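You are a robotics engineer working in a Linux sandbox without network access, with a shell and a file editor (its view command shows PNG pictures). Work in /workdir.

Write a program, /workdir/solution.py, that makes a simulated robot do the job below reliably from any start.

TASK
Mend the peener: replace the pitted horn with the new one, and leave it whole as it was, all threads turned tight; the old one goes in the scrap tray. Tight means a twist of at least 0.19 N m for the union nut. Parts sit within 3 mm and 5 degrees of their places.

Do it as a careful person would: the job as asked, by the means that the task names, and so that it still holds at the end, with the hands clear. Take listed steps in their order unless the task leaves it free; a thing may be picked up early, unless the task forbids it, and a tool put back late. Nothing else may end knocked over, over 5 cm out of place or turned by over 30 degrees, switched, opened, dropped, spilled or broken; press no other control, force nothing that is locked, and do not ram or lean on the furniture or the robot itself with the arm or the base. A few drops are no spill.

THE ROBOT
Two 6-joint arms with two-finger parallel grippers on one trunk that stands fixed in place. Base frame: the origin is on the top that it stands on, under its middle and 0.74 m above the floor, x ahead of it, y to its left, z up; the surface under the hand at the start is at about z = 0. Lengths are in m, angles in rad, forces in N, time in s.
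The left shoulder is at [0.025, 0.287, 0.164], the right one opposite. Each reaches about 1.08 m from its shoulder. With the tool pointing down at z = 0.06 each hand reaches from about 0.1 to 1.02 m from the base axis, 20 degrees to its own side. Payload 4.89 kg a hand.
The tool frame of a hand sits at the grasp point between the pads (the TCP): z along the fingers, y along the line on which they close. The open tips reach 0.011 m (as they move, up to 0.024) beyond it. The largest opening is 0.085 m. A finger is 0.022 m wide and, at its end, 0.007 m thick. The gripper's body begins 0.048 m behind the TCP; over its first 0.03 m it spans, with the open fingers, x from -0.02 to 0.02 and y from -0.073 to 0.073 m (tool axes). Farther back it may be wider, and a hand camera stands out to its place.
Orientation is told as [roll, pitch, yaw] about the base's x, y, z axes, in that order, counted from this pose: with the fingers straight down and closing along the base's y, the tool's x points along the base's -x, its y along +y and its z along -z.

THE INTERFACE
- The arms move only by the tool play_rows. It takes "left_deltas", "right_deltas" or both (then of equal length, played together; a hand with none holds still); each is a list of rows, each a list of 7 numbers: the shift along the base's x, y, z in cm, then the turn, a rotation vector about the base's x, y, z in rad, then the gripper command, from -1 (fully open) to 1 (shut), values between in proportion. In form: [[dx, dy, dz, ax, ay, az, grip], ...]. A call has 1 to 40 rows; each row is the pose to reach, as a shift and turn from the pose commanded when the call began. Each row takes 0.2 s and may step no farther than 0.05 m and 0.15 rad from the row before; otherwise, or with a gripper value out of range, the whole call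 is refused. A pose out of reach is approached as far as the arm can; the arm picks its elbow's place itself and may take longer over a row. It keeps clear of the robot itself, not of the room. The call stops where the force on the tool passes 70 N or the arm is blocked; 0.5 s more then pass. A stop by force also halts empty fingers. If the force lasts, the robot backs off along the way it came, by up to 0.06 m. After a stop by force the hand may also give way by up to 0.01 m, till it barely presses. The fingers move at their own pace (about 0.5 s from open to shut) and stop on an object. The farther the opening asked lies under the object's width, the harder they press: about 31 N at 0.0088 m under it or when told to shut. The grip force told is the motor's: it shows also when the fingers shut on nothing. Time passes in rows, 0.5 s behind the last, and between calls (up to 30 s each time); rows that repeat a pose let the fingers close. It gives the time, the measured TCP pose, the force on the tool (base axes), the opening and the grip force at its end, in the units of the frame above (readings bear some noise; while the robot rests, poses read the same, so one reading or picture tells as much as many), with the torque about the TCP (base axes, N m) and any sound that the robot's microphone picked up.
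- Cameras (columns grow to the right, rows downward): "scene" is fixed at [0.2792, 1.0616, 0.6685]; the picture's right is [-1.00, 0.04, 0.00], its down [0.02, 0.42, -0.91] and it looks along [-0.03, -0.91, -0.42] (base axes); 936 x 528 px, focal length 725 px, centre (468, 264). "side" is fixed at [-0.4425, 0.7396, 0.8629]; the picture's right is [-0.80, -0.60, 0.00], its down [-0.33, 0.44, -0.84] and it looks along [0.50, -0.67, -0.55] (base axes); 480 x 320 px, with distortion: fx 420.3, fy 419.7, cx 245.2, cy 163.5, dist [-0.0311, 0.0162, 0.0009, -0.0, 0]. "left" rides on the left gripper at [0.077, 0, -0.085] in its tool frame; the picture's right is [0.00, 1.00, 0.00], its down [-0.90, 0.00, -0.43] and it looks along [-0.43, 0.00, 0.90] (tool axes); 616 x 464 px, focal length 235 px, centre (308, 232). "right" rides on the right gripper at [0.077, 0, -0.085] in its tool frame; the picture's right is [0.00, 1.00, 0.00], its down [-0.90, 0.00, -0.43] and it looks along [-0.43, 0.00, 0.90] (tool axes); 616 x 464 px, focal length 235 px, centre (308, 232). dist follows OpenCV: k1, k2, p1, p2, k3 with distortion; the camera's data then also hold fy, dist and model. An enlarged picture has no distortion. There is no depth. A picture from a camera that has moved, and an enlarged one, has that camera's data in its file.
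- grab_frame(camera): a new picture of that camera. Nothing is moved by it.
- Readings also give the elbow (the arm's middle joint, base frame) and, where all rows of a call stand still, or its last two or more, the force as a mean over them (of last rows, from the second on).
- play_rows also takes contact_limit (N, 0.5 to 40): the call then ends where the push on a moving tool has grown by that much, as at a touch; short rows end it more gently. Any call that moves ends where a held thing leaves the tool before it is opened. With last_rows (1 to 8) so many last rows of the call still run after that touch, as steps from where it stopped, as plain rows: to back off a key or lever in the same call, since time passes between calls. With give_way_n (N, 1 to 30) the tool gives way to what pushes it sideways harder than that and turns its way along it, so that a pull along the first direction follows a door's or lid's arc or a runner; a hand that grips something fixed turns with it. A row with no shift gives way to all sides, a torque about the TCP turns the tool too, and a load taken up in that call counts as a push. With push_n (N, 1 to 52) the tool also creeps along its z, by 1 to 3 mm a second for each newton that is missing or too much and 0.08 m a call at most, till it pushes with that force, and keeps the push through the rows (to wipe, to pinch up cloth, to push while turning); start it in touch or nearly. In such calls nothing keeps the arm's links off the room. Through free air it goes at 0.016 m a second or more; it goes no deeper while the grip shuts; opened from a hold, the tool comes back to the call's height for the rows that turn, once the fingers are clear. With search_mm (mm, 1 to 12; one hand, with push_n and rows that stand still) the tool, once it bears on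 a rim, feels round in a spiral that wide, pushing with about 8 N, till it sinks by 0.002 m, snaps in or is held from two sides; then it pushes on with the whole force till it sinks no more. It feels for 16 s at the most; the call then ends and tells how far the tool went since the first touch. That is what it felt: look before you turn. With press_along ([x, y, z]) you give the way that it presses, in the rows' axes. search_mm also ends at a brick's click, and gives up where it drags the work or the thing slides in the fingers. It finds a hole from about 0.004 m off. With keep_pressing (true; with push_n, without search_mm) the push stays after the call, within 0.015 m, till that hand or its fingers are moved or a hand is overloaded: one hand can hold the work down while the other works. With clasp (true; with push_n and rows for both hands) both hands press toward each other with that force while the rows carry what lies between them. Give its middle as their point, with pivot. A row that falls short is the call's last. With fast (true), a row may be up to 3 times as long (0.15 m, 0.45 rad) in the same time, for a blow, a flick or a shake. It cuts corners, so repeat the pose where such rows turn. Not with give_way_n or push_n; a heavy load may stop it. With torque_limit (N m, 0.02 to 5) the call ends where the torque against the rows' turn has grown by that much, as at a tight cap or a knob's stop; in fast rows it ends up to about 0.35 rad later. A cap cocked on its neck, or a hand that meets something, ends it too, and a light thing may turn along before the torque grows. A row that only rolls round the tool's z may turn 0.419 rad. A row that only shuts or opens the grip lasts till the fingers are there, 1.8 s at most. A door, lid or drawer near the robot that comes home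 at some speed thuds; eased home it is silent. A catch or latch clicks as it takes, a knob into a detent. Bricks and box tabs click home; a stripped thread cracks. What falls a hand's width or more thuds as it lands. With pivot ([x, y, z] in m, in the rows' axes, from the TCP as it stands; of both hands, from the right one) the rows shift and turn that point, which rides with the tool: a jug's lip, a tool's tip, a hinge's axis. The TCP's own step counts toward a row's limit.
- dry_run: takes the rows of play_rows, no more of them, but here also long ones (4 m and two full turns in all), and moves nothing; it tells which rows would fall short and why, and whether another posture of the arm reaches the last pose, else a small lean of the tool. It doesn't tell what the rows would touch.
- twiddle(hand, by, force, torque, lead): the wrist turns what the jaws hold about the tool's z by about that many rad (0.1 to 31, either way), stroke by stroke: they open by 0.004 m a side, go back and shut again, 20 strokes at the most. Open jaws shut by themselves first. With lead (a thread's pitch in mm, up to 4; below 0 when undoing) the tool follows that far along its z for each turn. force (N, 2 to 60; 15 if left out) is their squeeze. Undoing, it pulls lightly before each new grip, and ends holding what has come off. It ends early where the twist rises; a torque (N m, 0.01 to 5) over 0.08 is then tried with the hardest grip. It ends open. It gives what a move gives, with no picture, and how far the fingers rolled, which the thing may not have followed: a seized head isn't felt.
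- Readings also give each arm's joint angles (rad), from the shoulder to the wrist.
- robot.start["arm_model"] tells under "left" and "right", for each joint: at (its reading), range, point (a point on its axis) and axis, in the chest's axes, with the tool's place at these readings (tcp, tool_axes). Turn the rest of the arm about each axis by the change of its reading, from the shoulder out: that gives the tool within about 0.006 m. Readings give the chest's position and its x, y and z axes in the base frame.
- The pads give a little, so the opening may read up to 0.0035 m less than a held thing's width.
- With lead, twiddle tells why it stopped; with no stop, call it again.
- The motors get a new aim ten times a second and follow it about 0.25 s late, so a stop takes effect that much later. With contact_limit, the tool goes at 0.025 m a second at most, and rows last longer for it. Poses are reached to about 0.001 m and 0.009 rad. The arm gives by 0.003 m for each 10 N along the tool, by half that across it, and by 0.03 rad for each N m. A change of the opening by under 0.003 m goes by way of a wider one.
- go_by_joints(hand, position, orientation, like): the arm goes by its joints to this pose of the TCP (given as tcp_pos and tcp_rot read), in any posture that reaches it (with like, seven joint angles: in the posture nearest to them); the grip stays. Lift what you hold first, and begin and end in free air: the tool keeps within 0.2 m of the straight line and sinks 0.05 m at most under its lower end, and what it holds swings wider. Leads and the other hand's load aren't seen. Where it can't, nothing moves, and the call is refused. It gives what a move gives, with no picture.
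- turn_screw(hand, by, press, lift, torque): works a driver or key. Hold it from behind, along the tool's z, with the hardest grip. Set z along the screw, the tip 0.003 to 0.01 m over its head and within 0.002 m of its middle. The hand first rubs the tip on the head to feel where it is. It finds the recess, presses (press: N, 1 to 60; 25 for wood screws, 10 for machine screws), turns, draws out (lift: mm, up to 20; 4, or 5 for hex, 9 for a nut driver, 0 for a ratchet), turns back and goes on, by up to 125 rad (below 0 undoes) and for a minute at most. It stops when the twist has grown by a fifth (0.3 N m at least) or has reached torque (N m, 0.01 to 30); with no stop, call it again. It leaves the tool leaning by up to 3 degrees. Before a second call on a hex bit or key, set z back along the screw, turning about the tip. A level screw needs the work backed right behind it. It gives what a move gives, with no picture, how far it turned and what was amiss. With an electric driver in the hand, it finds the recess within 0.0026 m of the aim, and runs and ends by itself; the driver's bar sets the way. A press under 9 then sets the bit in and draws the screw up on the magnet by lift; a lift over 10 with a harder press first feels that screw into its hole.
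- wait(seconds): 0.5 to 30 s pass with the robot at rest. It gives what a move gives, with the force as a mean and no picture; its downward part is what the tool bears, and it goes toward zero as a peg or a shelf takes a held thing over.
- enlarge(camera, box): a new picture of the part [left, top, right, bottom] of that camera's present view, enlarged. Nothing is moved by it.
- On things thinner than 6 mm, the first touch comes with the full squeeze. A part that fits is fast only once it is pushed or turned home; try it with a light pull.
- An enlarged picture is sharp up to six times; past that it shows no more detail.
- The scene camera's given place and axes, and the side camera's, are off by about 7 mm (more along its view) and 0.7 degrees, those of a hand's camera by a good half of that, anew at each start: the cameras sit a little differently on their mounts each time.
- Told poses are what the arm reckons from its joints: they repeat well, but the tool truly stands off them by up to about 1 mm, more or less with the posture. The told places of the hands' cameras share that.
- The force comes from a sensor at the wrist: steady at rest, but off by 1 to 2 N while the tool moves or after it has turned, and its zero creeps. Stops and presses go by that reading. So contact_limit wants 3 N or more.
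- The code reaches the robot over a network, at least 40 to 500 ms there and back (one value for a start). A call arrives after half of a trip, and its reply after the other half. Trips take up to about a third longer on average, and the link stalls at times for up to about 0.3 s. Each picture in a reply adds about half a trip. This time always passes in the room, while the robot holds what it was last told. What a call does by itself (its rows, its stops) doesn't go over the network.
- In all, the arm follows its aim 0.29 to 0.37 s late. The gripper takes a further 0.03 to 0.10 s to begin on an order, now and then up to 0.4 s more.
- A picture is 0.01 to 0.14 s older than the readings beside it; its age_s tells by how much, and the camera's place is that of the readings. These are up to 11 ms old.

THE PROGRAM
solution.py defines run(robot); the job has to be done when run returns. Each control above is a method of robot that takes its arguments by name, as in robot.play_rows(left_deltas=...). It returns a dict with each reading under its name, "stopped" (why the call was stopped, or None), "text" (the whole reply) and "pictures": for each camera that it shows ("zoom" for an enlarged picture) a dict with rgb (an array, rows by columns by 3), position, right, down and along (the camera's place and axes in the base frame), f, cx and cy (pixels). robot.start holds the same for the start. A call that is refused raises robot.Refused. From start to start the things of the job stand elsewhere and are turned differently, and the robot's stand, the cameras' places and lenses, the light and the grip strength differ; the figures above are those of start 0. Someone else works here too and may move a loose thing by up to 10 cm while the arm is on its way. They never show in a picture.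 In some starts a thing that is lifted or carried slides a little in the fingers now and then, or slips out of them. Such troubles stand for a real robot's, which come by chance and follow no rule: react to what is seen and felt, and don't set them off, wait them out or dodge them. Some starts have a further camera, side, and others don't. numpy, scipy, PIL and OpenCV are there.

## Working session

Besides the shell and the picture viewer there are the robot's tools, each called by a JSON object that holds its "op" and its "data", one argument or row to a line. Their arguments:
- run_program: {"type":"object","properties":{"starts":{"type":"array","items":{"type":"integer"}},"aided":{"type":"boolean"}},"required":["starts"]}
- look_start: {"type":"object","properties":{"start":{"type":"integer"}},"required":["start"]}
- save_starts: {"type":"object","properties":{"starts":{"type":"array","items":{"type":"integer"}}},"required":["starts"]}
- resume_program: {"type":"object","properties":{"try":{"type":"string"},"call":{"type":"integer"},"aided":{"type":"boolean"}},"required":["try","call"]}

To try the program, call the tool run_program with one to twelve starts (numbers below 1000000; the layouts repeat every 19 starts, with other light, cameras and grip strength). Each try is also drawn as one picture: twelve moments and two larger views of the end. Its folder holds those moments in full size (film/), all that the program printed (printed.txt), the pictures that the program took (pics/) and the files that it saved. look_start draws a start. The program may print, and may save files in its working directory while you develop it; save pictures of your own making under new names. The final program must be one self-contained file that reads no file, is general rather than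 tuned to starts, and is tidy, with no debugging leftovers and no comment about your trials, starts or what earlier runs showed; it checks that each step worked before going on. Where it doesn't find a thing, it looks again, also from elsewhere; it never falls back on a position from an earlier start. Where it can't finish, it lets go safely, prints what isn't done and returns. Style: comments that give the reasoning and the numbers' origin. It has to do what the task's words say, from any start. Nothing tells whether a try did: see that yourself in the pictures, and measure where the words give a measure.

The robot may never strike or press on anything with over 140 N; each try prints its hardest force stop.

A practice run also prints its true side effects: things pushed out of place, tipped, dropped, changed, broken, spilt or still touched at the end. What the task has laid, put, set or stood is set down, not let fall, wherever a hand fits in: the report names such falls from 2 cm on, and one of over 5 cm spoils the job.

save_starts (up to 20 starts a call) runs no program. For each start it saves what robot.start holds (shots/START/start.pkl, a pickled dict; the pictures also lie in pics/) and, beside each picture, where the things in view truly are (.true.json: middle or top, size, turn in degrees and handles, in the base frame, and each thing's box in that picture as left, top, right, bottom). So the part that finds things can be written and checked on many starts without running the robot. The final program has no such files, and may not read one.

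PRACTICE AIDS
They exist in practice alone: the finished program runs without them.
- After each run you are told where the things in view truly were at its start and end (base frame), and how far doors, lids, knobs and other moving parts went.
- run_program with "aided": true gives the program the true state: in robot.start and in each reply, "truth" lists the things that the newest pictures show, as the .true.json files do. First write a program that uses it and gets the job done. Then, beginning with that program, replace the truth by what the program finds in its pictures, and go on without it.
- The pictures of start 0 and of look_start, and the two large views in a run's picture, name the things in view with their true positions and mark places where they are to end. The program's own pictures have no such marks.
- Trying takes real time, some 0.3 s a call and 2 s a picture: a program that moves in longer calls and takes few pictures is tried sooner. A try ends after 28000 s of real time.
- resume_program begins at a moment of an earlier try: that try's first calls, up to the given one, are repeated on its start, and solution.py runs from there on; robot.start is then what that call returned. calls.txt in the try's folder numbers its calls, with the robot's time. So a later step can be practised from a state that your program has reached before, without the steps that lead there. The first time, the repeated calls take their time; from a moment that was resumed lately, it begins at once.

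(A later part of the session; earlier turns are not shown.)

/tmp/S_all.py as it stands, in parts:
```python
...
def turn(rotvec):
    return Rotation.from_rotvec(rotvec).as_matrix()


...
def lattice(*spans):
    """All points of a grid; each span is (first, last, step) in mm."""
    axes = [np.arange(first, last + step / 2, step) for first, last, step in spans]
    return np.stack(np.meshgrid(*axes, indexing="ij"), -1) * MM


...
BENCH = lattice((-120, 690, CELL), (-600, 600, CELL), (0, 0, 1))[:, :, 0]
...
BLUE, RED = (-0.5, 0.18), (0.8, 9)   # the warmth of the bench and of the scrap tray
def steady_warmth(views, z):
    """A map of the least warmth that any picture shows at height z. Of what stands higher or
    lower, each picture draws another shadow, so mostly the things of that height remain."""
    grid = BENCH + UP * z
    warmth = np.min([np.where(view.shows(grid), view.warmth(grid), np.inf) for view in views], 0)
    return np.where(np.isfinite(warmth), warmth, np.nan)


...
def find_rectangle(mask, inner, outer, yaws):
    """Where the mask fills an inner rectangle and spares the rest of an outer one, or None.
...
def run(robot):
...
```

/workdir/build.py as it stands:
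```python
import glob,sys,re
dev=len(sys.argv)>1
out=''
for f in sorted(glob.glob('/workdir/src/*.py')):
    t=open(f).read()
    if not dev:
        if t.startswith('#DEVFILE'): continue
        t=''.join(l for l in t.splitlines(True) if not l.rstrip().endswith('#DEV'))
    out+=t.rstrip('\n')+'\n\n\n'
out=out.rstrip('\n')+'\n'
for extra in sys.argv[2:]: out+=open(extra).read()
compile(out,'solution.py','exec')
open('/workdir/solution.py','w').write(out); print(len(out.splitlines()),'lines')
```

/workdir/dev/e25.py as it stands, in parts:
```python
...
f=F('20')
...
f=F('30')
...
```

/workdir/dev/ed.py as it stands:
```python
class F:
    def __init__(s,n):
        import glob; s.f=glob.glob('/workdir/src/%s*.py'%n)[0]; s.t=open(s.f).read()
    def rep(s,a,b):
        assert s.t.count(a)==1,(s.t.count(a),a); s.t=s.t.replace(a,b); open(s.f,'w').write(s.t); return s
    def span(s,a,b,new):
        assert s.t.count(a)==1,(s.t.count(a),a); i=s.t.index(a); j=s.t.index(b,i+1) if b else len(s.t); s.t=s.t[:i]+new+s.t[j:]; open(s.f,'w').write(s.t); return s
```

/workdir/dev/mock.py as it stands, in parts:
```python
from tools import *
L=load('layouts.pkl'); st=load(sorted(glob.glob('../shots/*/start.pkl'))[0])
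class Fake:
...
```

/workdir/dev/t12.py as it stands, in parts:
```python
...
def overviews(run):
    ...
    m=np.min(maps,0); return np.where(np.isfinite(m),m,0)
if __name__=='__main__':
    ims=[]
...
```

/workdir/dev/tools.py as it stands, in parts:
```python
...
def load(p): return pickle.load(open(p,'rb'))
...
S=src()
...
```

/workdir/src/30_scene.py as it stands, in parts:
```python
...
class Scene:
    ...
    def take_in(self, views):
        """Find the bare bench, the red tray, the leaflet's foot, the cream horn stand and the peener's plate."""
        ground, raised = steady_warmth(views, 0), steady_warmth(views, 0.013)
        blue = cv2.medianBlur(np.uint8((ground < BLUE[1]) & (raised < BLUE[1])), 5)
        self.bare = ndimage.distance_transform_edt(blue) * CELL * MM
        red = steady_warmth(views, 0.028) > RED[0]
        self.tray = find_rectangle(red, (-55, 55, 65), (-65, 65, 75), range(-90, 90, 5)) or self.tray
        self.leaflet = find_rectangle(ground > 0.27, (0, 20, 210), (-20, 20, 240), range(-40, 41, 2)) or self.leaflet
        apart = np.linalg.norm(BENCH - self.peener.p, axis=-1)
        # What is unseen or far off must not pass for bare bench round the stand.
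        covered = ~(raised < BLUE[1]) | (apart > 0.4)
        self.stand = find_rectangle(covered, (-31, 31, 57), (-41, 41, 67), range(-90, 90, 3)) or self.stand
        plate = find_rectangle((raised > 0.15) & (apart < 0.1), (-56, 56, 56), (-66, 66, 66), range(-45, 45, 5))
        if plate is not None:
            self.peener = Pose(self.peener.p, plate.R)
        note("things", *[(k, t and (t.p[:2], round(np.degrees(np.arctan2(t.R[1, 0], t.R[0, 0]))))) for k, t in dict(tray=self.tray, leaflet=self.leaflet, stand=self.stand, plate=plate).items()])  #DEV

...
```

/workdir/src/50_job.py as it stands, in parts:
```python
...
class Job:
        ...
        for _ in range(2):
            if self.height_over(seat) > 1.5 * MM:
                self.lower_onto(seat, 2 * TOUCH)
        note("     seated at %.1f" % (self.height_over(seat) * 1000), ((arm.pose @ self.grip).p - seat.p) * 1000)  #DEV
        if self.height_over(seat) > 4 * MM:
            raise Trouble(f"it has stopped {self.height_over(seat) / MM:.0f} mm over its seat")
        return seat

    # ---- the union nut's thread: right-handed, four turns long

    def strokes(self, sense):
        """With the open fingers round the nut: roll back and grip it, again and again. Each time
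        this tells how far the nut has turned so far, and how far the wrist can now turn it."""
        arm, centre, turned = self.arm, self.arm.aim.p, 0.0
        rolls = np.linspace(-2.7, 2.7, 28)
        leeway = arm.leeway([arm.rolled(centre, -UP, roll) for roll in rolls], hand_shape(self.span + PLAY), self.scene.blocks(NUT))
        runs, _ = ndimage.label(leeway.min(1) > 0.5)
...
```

```bash
cd /workdir/dev; cat > t15.py <<'EOF'
from t12 import *
L=load('layouts.pkl')
def fr(mask,inner,outer,yaws):
    CELL=S.CELL
    reach = CELL * np.ceil(np.hypot(max(-outer[0], outer[1]), outer[2]) / CELL)
    cells = S.lattice((-reach, reach, CELL), (-reach, reach, CELL), (0, 0, 1))[:, :, 0] / S.MM
    out=[]
    for yaw in np.radians(yaws):
        x, y, _ = np.moveaxis(cells @ S.turn(S.UP * yaw), -1, 0)
        core, whole = ((low <= x) & (x <= high) & (np.abs(y) <= half) for low, high, half in (inner, outer))
        rim = whole & ~core
        out.append(cv2.filter2D(mask.astype(np.float32), -1, core / core.sum() - rim / rim.sum()))
    return np.max(out,0)
def one(run):
    T=L[int(run.split('start')[1])%19]; txt=run
    for o in overviews(run)[:1]:
        raised=S.steady_warmth(o,.013); apart=np.linalg.norm(S.BENCH[...,:2]-T['union nut']['centre'][:2],axis=-1)
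        covered=~(raised<S.BLUE[1])|(apart>.4)
        near=np.linalg.norm(S.BENCH[...,:2]-T['horn stand']['centre'][:2],axis=-1)<.06
        for inner,outer in (((-31,31,57),(-41,41,67)),((-33,33,59),(-43,43,69)),((-34,34,61),(-44,44,71))):
            s=fr(covered,inner,outer,range(-90,90,3)); f=np.where(near,0,s)
            txt+=' | %.2f false %.2f %s'%(s[near].max(),f.max(),S.BENCH.reshape(-1,3)[f.argmax()][:2])
        txt+=' apart %.2f'%np.linalg.norm(np.subtract(T['horn stand']['centre'][:2],T['union nut']['centre'][:2]))
    return txt
from multiprocessing import Pool
if __name__=='__main__':
    cv2.setNumThreads(1)
    with Pool(os.cpu_count()) as p:
        for t in p.imap(one,sys.argv[1:]): print(t)
EOF
nproc; time python3 t15.py $(cd ../runs; ls -d 012* 013*)
```

```text
2
012_start19 | 0.81 false 0.68 [ 0.246  -0.2625] | 0.98 false 0.70 [0.174 0.027] | 0.96 false 0.70 [ 0.1995 -0.0015] apart 0.21
012_start20 | 0.73 false 0.66 [ 0.1935 -0.3135] | 0.95 false 0.70 [ 0.15   -0.0495] | 0.97 false 0.70 [ 0.123 -0.024] apart 0.21
012_start22 | 0.70 false 0.62 [0.243  0.0495] | 0.92 false 0.72 [0.246  0.0495] | 0.96 false 0.69 [0.246  0.0495] apart 0.21
012_start23 | 0.71 false 0.67 [ 0.243 -0.108] | 0.92 false 0.69 [0.147  0.1485] | 0.97 false 0.71 [0.147 0.15 ] apart 0.21
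012_start24 | 0.67 false 0.65 [ 0.246 -0.081] | 0.89 false 0.69 [ 0.246 -0.084] | 0.95 false 0.70 [0.147 0.102] apart 0.21
012_start26 | 0.76 false 0.61 [0.294  0.0465] | 0.93 false 0.70 [0.297 0.048] | 0.95 false 0.75 [0.324  0.0225] apart 0.25
012_start27 | 0.77 false 0.65 [ 0.2235 -0.021 ] | 0.95 false 0.72 [ 0.2235 -0.0225] | 0.96 false 0.72 [ 0.198 -0.051] apart 0.23
012_start30 | 0.74 false 0.66 [ 0.1965 -0.132 ] | 0.96 false 0.69 [0.099  0.0495] | 0.98 false 0.72 [0.1245 0.024 ] apart 0.21
012_start31 | 0.70 false 0.61 [ 0.246  -0.0495] | 0.92 false 0.69 [ 0.249  -0.0495] | 0.95 false 0.72 [ 0.2745 -0.024 ] apart 0.21
012_start33 | 0.70 false 0.61 [0.294 0.048] | 0.88 false 0.71 [0.297  0.0495] | 0.93 false 0.76 [0.324 0.024] apart 0.18
012_start36 | 0.73 false 0.60 [ 0.3225 -0.03  ] | 0.95 false 0.69 [ 0.324 -0.027] | 0.96 false 0.73 [ 0.324 -0.027] apart 0.21
012_start37 | 0.79 false 0.67 [ 0.1965 -0.21  ] | 0.95 false 0.68 [ 0.1965 -0.135 ] | 0.96 false 0.71 [0.126 0.024] apart 0.21
013_start38 | 0.73 false 0.66 [ 0.2445 -0.2625] | 0.95 false 0.69 [ 0.246 -0.186] | 0.99 false 0.70 [0.1755 0.027 ] apart 0.21
013_start41 | 0.76 false 0.63 [0.246  0.0495] | 0.98 false 0.74 [0.249 0.051] | 0.97 false 0.72 [0.249  0.0495] apart 0.21
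013_start44 | 0.66 false 0.62 [ 0.294 -0.21 ] | 0.88 false 0.69 [ 0.294  -0.1335] | 0.93 false 0.70 [0.1965 0.051 ] apart 0.21
013_start47 | 0.72 false 0.61 [ 0.3945 -0.1815] | 0.95 false 0.69 [0.297 0.   ] | 0.96 false 0.72 [ 0.324  -0.0255] apart 0.21
013_start51 | 0.62 false 0.63 [ 0.2445 -0.264 ] | 0.85 false 0.69 [ 0.2445 -0.1845] | 0.90 false 0.69 [0.147 0.   ] apart 0.21
013_start54 | 0.72 false 0.61 [ 0.348  -0.2625] | 0.90 false 0.70 [0.249 0.   ] | 0.95 false 0.70 [0.249 0.   ] apart 0.18
real	0m31.325s
user	0m58.057s
sys	0m3.336s
```

```bash
cd /workdir/dev; cat > e29.py <<'EOF'
from ed import F
F('30').rep('''def find_rectangle(mask, inner, outer, yaws):
    """Where the mask fills an inner rectangle and spares the rest of an outer one, or None.
    Each is (x from, x to, half its width) in mm."""''','''def find_rectangle(mask, inner, outer, yaws, least=0.55):
    """Where the mask fills an inner rectangle and spares the rest of an outer one, with a contrast
    of at least that much, or None. Each is (x from, x to, half its width) in mm."""''').rep('best, found = 0.55, None','best, found = least, None').rep('''        # What is unseen or far off must not pass for bare bench round the stand.
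''','''        # What is unseen or far off must not pass for bare bench round the stand, nor may the
        # corner of a larger thing, which leaves up to three quarters of its rim bare.
''').rep('(-31, 31, 57), (-41, 41, 67), range(-90, 90, 3))','(-34, 34, 61), (-44, 44, 71), range(-90, 90, 3), 0.8)')
EOF
python3 e29.py; cd ..; python3 build.py dev; cd dev; time python3 mock.py 0 8 | tail -20; cat x_odd.py
```

```text
1703 lines
     seated at 0.0 [-0.  0.  0.]
== putting on the guide sleeve 241.0 cpu 21
  plan guide sleeve left 0.01 lean 0
     points 0
     seated at 0.0 [-0.  0.  0.]
== putting on the shot chamber 271.0 cpu 22
  plan shot chamber left 0.00 lean 0
     points 0
     seated at 0.0 [-0.  0.  0.]
== putting on the union nut 298.40000000000003 cpu 23
  plan union nut left 0.00 lean 0
     points 0
     seated at 0.0 [-0.  0.  0.]
== tightening the union nut 329.0000000000001 cpu 24
  plan union nut left 0.00 lean 0
     turned 25.83 of 25.13
     twist 0.400 roll 2.680
The union nut is down, and has taken a twist of 0.40 N m.
== checking on the pitted horn 419.8000000000003 cpu 24
END 426.6000000000003


_rng = [None]
def _take_off(self, part):
    if _rng[0] is None: _rng[0] = np.random.default_rng(int(abs(self.scene.peener.p[0]) * 1e7))
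    rng = _rng[0]
    def goals(part):
        b0 = rng.uniform(0, 7)
        return [(price + rng.uniform(0, 1.5), part.solid.resting(*spot, part.lie, b0 + b)) for price, spot in self.scene.free_spots(part, 3) for b in circle(8)]
    done = self.bring(part, goals, lambda _, pose: not self.scene.on_peener(pose))
    if done and part is not SLEEVE and rng.random() < 0.4:
        note("  TEST turn over", part.name)
        g = [(p, q @ part.end_for_end) for p, q in self.bench_goals(part)]
        self.take(part, g); self.place(g)
    return done
Job.take_off = _take_off
_put = Job.put_on; _forgot = set()
def _put_on(self, part):
    if part not in _forgot and part is not NEW_HORN:
        _forgot.add(part); note("  TEST forget", part.name, tell(part, self.scene.parts.pop(part)) if part in self.scene.parts else '')
        if _rng[0].random() < 0.3:
            note("  TEST other arm"); other = self.arms[self.arm is self.arms[0]]; self.use(other); other.calibrated = False; other.correction = upright(0, 0); self.calibrate()
        self.survey_afresh()
    return _put(self, part)
Job.put_on = _put_on/tmp/S_all.py:28: RuntimeWarning: invalid value encountered in divide
  return v / np.linalg.norm(v, axis=-1, keepdims=True)

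real	0m24.197s
user	0m24.358s
sys	0m0.040s
```

```bash
cd /workdir/dev; python3 -W error::RuntimeWarning mock.py 0 8 2>&1 | tail -22
```

```text
                            ~~~~~~~~~^^^^
  File "/tmp/S_all.py", line 1607, in persist
    if step():
       ~~~~^^
  File "/tmp/S_all.py", line 1571, in tighten
    self.reach_for(part, self.seat_goals(part))
    ~~~~~~~~~~~~~~^^^^^^^^^^^^^^^^^^^^^^^^^^^^^
  File "/tmp/S_all.py", line 1330, in reach_for
    if arm.follow([tool.shifted(UP * 0.035), tool], 5 * MM, contact_limit=TOUCH):
       ~~~~~~~~~~^^^^^^^^^^^^^^^^^^^^^^^^^^^^^^^^^^^^^^^^^^^^^^^^^^^^^^^^^^^^^^^
  File "/tmp/S_all.py", line 960, in follow
    return any(self.play(self.rows(steps[i:i + 40]), **options) for i in range(0, len(steps), 40))
  File "/tmp/S_all.py", line 960, in <genexpr>
    return any(self.play(self.rows(steps[i:i + 40]), **options) for i in range(0, len(steps), 40))
                         ~~~~~~~~~^^^^^^^^^^^^^^^^^
  File "/tmp/S_all.py", line 919, in rows
    last = min(spin, spin - 2 * np.pi * unit(spin), key=lambda way: np.linalg.norm(way - last))
                                        ~~~~^^^^^^
  File "/tmp/S_all.py", line 28, in unit
    return v / np.linalg.norm(v, axis=-1, keepdims=True)
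           ~~^~~~~~~~~~~~~~~~~~~~~~~~~~~~~~~~~~~~~~~~~~~
RuntimeWarning: invalid value encountered in divide
```

```bash
cd /workdir/dev; cat > e30.py <<'EOF'
from ed import F
F('00').rep('return v / np.linalg.norm(v, axis=-1, keepdims=True)','return v / np.maximum(np.linalg.norm(v, axis=-1, keepdims=True), 1e-15)')
F('40').rep('.as_rotvec() + 1e-12','.as_rotvec()')
F('20').rep(' - pixels + 1e-12)',' - pixels)')
F('30').rep('[:, :2] + 1e-9)','[:, :2])')
EOF
python3 e30.py; python3 -W error::RuntimeWarning mock.py 0 2>&1 | tail -2; cd ..; python3 build.py dev; cat dev/sum.sh dev/ctx.sh
```

```text
== checking on the pitted horn 417.2000000000003 cpu 13
END 425.0000000000003
1703 lines
for d in /workdir/runs/$1_*; do echo "$(basename $d): $(grep -E 'END' $d/log.txt | cut -d' ' -f2) | $(grep -v -E '^$' $d/printed.txt | sed 's/The peener is mended.*/DONE/; s/The union nut is down, and has taken a twist of//; s/While //' | tr '\n' '|' | cut -c1-${2:-600})"; done
# usage: ctx.sh run pattern before after
grep -m${5:-1} -B$3 -A$4 -E "$2" /workdir/runs/$1/full.txt | grep -v -E "^   view|things" | sed 's/the force on the tool changed.*/TOUCH/; s/-0\.0,/0,/g; s/ 0\.0,/ 0,/g; s/contact_limit/cl/; s/stopped in row/row/' | cut -c1-240
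```

{"op": "run_program", "data": {
  "starts": [26,31,38,51,100,101,102,103,104,105,106,107],
  "aided": true
}}

```text
start 26: the program ran to its end; ended at 519 s after 276 calls; force stops 0; side effects: none; picture: runs/014_start26/film.png
truly, at the start (base frame, m): horn middle [0.197, 0.283, 0.012], turned 53.0 degrees; shot chamber middle [0.325, 0.05, 0.121], turned -90.0 degrees; union nut middle [0.325, 0.05, 0.092], turned -90.0 degrees; scrap tray top [0.395, -0.17, 0.004], turned -90.0 degrees; leaflet middle [0.615, 0.059, 0.133], turned -87.0 degrees; scrap tray middle [0.395, -0.17, 0.014], turned -90.0 degrees; horn stand middle [0.317, 0.295, 0.015], turned -79.0 degrees
truly, at the end (base frame, m): horn middle [0.325, 0.05, 0.093], turned -26.0 degrees; shot chamber middle [0.325, 0.05, 0.121], turned -105.0 degrees; union nut middle [0.325, 0.05, 0.092], turned 25.0 degrees; pitted horn middle [0.393, -0.159, 0.015], turned 27.0 degrees; scrap tray top [0.395, -0.17, 0.004], turned -90.0 degrees; scrap tray middle [0.395, -0.17, 0.014], turned -90.0 degrees; leaflet middle [0.615, 0.059, 0.133], turned -87.0 degrees
The union nut is down, and has taken a twist of 0.31 N m.
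The peener is mended, and the pitted horn is in the scrap tray.

start 31: the program ran to its end; ended at 561 s after 275 calls; force stops 0; side effects: none; picture: runs/014_start31/film.png
truly, at the start (base frame, m): horn middle [0.267, -0.091, 0.04], turned 99.0 degrees; shot chamber middle [0.275, -0.05, 0.121], turned -90.0 degrees; union nut middle [0.275, -0.05, 0.092], turned -90.0 degrees; scrap tray top [0.345, -0.27, 0.004], turned -90.0 degrees; leaflet middle [0.551, 0.039, 0.133], turned -99.0 degrees; grease tub middle [0.645, -0.66, 0.045], turned -105.0 degrees; horn stand middle [0.335, 0.15, 0.015], turned -90.0 degrees
truly, at the end (base frame, m): shot chamber middle [0.275, -0.05, 0.121], turned -90.0 degrees; union nut middle [0.275, -0.05, 0.092], turned 26.0 degrees; pitted horn middle [0.36, -0.268, 0.015], turned 63.0 degrees; scrap tray top [0.345, -0.27, 0.004], turned -90.0 degrees; scrap tray middle [0.345, -0.27, 0.014], turned -90.0 degrees; leaflet middle [0.551, 0.039, 0.133], turned -99.0 degrees
The union nut is down, and has taken a twist of 0.31 N m.
The peener is mended, and the pitted horn is in the scrap tray.

start 38: the program ran to its end; ended at 520 s after 270 calls; force stops 0; side effects: none; picture: runs/014_start38/film.png
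truly, at the start (base frame, m): shot chamber middle [0.175, 0.0, 0.121], turned -90.0 degrees; union nut middle [0.175, 0.0, 0.092], turned -90.0 degrees; scrap tray top [0.245, -0.22, 0.004], turned -90.0 degrees; leaflet middle [0.452, 0.005, 0.133], turned -89.0 degrees; grease tub middle [0.545, -0.61, 0.045], turned -105.0 degrees; horn stand middle [0.235, 0.2, 0.015], turned -90.0 degrees; scrap tray middle [0.245, -0.22, 0.014], turned -90.0 degrees
truly, at the end (base frame, m): horn middle [0.175, 0.0, 0.093], turned -74.0 degrees; guide sleeve middle [0.176, 0.0, 0.089], turned -118.0 degrees; shot chamber middle [0.175, 0.0, 0.121], turned -91.0 degrees; union nut middle [0.175, 0.0, 0.092], turned 16.0 degrees; pitted horn middle [0.244, -0.209, 0.015], turned -171.0 degrees; scrap tray top [0.245, -0.22, 0.004], turned -90.0 degrees; scrap tray middle [0.245, -0.22, 0.014], turned -90.0 degrees; leaflet middle [0.452, 0.005, 0.133], turned -89.0 degrees
The union nut is down, and has taken a twist of 0.34 N m.
The peener is mended, and the pitted horn is in the scrap tray.

start 51: the program ran to its end; ended at 577 s after 269 calls; force stops 0; side effects: none; picture: runs/014_start51/film.png
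truly, at the start (base frame, m): horn middle [0.115, 0.133, 0.028], turned -161.0 degrees; shot chamber middle [0.175, 0.0, 0.121], turned -90.0 degrees; union nut middle [0.175, 0.0, 0.092], turned -90.0 degrees; scrap tray top [0.245, -0.22, 0.004], turned -90.0 degrees; leaflet middle [0.46, 0.001, 0.133], turned -83.0 degrees
truly, at the end (base frame, m): horn middle [0.175, 0.0, 0.093], turned -161.0 degrees; guide sleeve middle [0.175, 0.0, 0.089], turned -90.0 degrees; shot chamber middle [0.175, 0.0, 0.121], turned -90.0 degrees; union nut middle [0.175, 0.0, 0.092], turned 15.0 degrees; pitted horn middle [0.244, -0.208, 0.015], turned -171.0 degrees; scrap tray top [0.245, -0.22, 0.004], turned -90.0 degrees; scrap tray middle [0.245, -0.22, 0.014], turned -90.0 degrees; leaflet middle [0.46, 0.001, 0.133], turned -83.0 degrees
The union nut is down, and has taken a twist of 0.34 N m.
The peener is mended, and the pitted horn is in the scrap tray.

start 100: the program ran to its end; ended at 630 s after 278 calls; force stops 0; side effects: none; picture: runs/014_start100/film.png
truly, at the start (base frame, m): horn middle [0.141, 0.228, 0.028], turned 103.0 degrees; shot chamber middle [0.175, 0.1, 0.121], turned -90.0 degrees; union nut middle [0.175, 0.1, 0.092], turned -90.0 degrees; scrap tray top [0.245, -0.12, 0.004], turned -90.0 degrees; leaflet middle [0.462, 0.021, 0.133], turned -101.0 degrees; sleeve carton middle [0.54, 0.68, 0.03], turned -83.0 degrees; scrap tray middle [0.245, -0.12, 0.014], turned -90.0 degrees
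truly, at the end (base frame, m): horn middle [0.175, 0.1, 0.093], turned 88.0 degrees; guide sleeve middle [0.175, 0.1, 0.089], turned -89.0 degrees; shot chamber middle [0.175, 0.1, 0.121], turned -90.0 degrees; union nut middle [0.175, 0.1, 0.092], turned 15.0 degrees; pitted horn middle [0.246, -0.109, 0.015], turned -153.0 degrees; scrap tray top [0.245, -0.12, 0.004], turned -90.0 degrees; scrap tray middle [0.245, -0.12, 0.014], turned -90.0 degrees; leaflet middle [0.462, 0.021, 0.133], turned -101.0 degrees
The union nut is down, and has taken a twist of 0.32 N m.
The peener is mended, and the pitted horn is in the scrap tray.

start 101: the program ran to its end; ended at 586 s after 278 calls; force stops 0; side effects: none; picture: runs/014_start101/film.png
truly, at the start (base frame, m): horn middle [0.353, 0.129, 0.028], turned 45.0 degrees; shot chamber middle [0.225, 0.05, 0.121], turned -90.0 degrees; union nut middle [0.225, 0.05, 0.092], turned -90.0 degrees; scrap tray top [0.295, -0.17, 0.004], turned -90.0 degrees; leaflet middle [0.51, 0.112, 0.133], turned -82.0 degrees; scrap tray middle [0.295, -0.17, 0.014], turned -90.0 degrees; grease tub middle [0.595, -0.56, 0.045], turned -105.0 degrees
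truly, at the end (base frame, m): horn middle [0.225, 0.05, 0.093], turned 30.0 degrees; guide sleeve middle [0.225, 0.05, 0.089], turned -90.0 degrees; shot chamber middle [0.225, 0.051, 0.121], turned -90.0 degrees; union nut middle [0.225, 0.05, 0.092], turned 20.0 degrees; pitted horn middle [0.289, -0.159, 0.016], turned -169.0 degrees; scrap tray top [0.295, -0.17, 0.004], turned -90.0 degrees; scrap tray middle [0.295, -0.17, 0.014], turned -90.0 degrees; leaflet middle [0.51, 0.112, 0.133], turned -82.0 degrees
The union nut is down, and has taken a twist of 0.32 N m.
The peener is mended, and the pitted horn is in the scrap tray.

start 102: the program ran to its end; ended at 601 s after 281 calls; force stops 0; side effects: none; picture: runs/014_start102/film.png
truly, at the start (base frame, m): horn middle [0.197, 0.283, 0.012], turned 53.0 degrees; shot chamber middle [0.325, 0.05, 0.121], turned -90.0 degrees; union nut middle [0.325, 0.05, 0.092], turned -90.0 degrees; scrap tray top [0.395, -0.17, 0.004], turned -90.0 degrees; leaflet middle [0.615, 0.06, 0.133], turned -87.0 degrees; scrap tray middle [0.395, -0.17, 0.014], turned -90.0 degrees; horn stand middle [0.317, 0.295, 0.015], turned -79.0 degrees
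truly, at the end (base frame, m): horn middle [0.325, 0.05, 0.093], turned -84.0 degrees; guide sleeve middle [0.326, 0.05, 0.089], turned -106.0 degrees; shot chamber middle [0.325, 0.05, 0.121], turned -84.0 degrees; union nut middle [0.325, 0.05, 0.092], turned 29.0 degrees; pitted horn middle [0.395, -0.163, 0.015], turned 26.0 degrees; scrap tray top [0.395, -0.17, 0.004], turned -90.0 degrees; scrap tray middle [0.395, -0.17, 0.014], turned -90.0 degrees; leaflet middle [0.615, 0.06, 0.133], turned -87.0 degrees
While putting on the shot chamber: it is no longer in the fingers.
The union nut is down, and has taken a twist of 0.29 N m.
The peener is mended, and the pitted horn is in the scrap tray.

start 103: the program ran to its end; ended at 689 s after 395 calls; force stops 0; side effects: none; picture: runs/014_start103/film.png
truly, at the start (base frame, m): horn middle [0.277, 0.19, 0.011], turned 98.0 degrees; shot chamber middle [0.225, -0.05, 0.121], turned -90.0 degrees; union nut middle [0.225, -0.05, 0.092], turned -90.0 degrees; scrap tray top [0.295, -0.27, 0.004], turned -90.0 degrees; leaflet middle [0.485, 0.004, 0.133], turned -88.0 degrees; grease tub middle [0.595, -0.66, 0.045], turned -105.0 degrees; sleeve carton middle [0.59, 0.53, 0.03], turned -83.0 degrees
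truly, at the end (base frame, m): horn middle [0.225, -0.05, 0.093], turned -33.0 degrees; shot chamber middle [0.225, -0.05, 0.121], turned -90.0 degrees; union nut middle [0.225, -0.05, 0.092], turned 30.0 degrees; pitted horn middle [0.288, -0.28, 0.016], turned 12.0 degrees; scrap tray top [0.295, -0.27, 0.004], turned -90.0 degrees; scrap tray middle [0.295, -0.27, 0.014], turned -90.0 degrees; leaflet middle [0.485, 0.004, 0.133], turned -88.0 degrees
While tightening the union nut: it binds before it is down.
While tightening the union nut: it binds before it is down.
The union nut is down, and has taken a twist of 0.05 N m.
The union nut is down, and has taken a twist of 0.31 N m.
The peener is mended, and the pitted horn is in the scrap tray.

start 104: the program ran to its end; ended at 597 s after 314 calls; force stops 0; side effects: none; picture: runs/014_start104/film.png
truly, at the start (base frame, m): horn middle [0.235, -0.005, 0.028], turned 30.0 degrees; shot chamber middle [0.325, 0.0, 0.121], turned -90.0 degrees; union nut middle [0.325, 0.0, 0.092], turned -90.0 degrees; scrap tray top [0.395, -0.22, 0.004], turned -90.0 degrees; horn stand middle [0.385, 0.2, 0.015], turned -90.0 degrees; grease tub middle [0.695, -0.61, 0.045], turned -105.0 degrees; leaflet middle [0.603, -0.115, 0.133], turned -88.0 degrees; scrap tray middle [0.395, -0.22, 0.014], turned -90.0 degrees
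truly, at the end (base frame, m): horn middle [0.325, 0.0, 0.093], turned 46.0 degrees; guide sleeve middle [0.324, 0.0, 0.089], turned -88.0 degrees; shot chamber middle [0.325, -0.001, 0.121], turned -90.0 degrees; union nut middle [0.325, 0.0, 0.092], turned 2.0 degrees; pitted horn middle [0.402, -0.218, 0.016], turned -56.0 degrees; scrap tray top [0.395, -0.22, 0.004], turned -90.0 degrees; scrap tray middle [0.395, -0.22, 0.014], turned -90.0 degrees; leaflet middle [0.603, -0.115, 0.133], turned -88.0 degrees
While taking off the guide sleeve: it doesn't come to rest at the height that it should.
While putting on the union nut: the part has slipped out of the fingers.
The union nut is down, and has taken a twist of 0.37 N m.
The peener is mended, and the pitted horn is in the scrap tray.

start 105: the program ran to its end; ended at 502 s after 276 calls; force stops 0; side effects: none; picture: runs/014_start105/film.png
truly, at the start (base frame, m): horn middle [0.36, 0.222, 0.028], turned -132.0 degrees; shot chamber middle [0.275, 0.1, 0.121], turned -90.0 degrees; union nut middle [0.275, 0.1, 0.092], turned -90.0 degrees; scrap tray top [0.345, -0.12, 0.004], turned -90.0 degrees; leaflet middle [0.544, 0.082, 0.133], turned -99.0 degrees; scrap tray middle [0.345, -0.12, 0.014], turned -90.0 degrees; horn stand middle [0.335, 0.3, 0.015], turned -90.0 degrees; sleeve carton middle [0.64, 0.68, 0.03], turned -83.0 degrees
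truly, at the end (base frame, m): horn middle [0.275, 0.1, 0.093], turned -162.0 degrees; guide sleeve middle [0.276, 0.1, 0.089], turned -104.0 degrees; shot chamber middle [0.275, 0.1, 0.121], turned -105.0 degrees; union nut middle [0.275, 0.1, 0.092], turned 27.0 degrees; pitted horn middle [0.345, -0.107, 0.016], turned 17.0 degrees; scrap tray top [0.345, -0.12, 0.004], turned -90.0 degrees; scrap tray middle [0.345, -0.12, 0.014], turned -90.0 degrees; leaflet middle [0.544, 0.082, 0.133], turned -99.0 degrees
The union nut is down, and has taken a twist of 0.31 N m.
The peener is mended, and the pitted horn is in the scrap tray.

start 106: the program ran to its end; ended at 518 s after 277 calls; force stops 0; side effects: none; picture: runs/014_start106/film.png
truly, at the start (base frame, m): horn middle [0.179, 0.066, 0.04], turned 170.0 degrees; shot chamber middle [0.125, 0.05, 0.121], turned -90.0 degrees; union nut middle [0.125, 0.05, 0.092], turned -90.0 degrees; pitted horn middle [0.125, 0.05, 0.093], turned -90.0 degrees; scrap tray top [0.195, -0.17, 0.004], turned -90.0 degrees; leaflet middle [0.405, -0.078, 0.133], turned -99.0 degrees; horn stand middle [0.185, 0.25, 0.015], turned -90.0 degrees; scrap tray middle [0.195, -0.17, 0.014], turned -90.0 degrees; sleeve carton middle [0.49, 0.63, 0.03], turned -83.0 degrees
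truly, at the end (base frame, m): horn middle [0.125, 0.05, 0.093], turned 155.0 degrees; guide sleeve middle [0.125, 0.049, 0.089], turned -95.0 degrees; shot chamber middle [0.124, 0.05, 0.121], turned -104.0 degrees; union nut middle [0.125, 0.05, 0.092], turned 18.0 degrees; pitted horn middle [0.193, -0.158, 0.016], turned 34.0 degrees; scrap tray top [0.195, -0.17, 0.004], turned -90.0 degrees; scrap tray middle [0.195, -0.17, 0.014], turned -90.0 degrees; leaflet middle [0.405, -0.078, 0.133], turned -99.0 degrees
The union nut is down, and has taken a twist of 0.34 N m.
The peener is mended, and the pitted horn is in the scrap tray.

start 107: the program ran to its end; ended at 519 s after 275 calls; force stops 0; side effects: none; picture: runs/014_start107/film.png
truly, at the start (base frame, m): horn middle [0.267, -0.091, 0.04], turned 99.0 degrees; shot chamber middle [0.275, -0.05, 0.121], turned -90.0 degrees; union nut middle [0.275, -0.05, 0.092], turned -90.0 degrees; pitted horn middle [0.275, -0.05, 0.093], turned -90.0 degrees; scrap tray top [0.345, -0.27, 0.004], turned -90.0 degrees; leaflet middle [0.551, 0.039, 0.133], turned -99.0 degrees; scrap tray middle [0.345, -0.27, 0.014], turned -90.0 degrees; horn stand middle [0.335, 0.15, 0.015], turned -90.0 degrees
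truly, at the end (base frame, m): shot chamber middle [0.275, -0.05, 0.121], turned -90.0 degrees; union nut middle [0.275, -0.05, 0.092], turned 26.0 degrees; pitted horn middle [0.356, -0.27, 0.016], turned 73.0 degrees; scrap tray top [0.345, -0.27, 0.004], turned -90.0 degrees; scrap tray middle [0.345, -0.27, 0.014], turned -90.0 degrees; leaflet middle [0.551, 0.039, 0.133], turned -99.0 degrees
The union nut is down, and has taken a twist of 0.32 N m.
The peener is mended, and the pitted horn is in the scrap tray.
```

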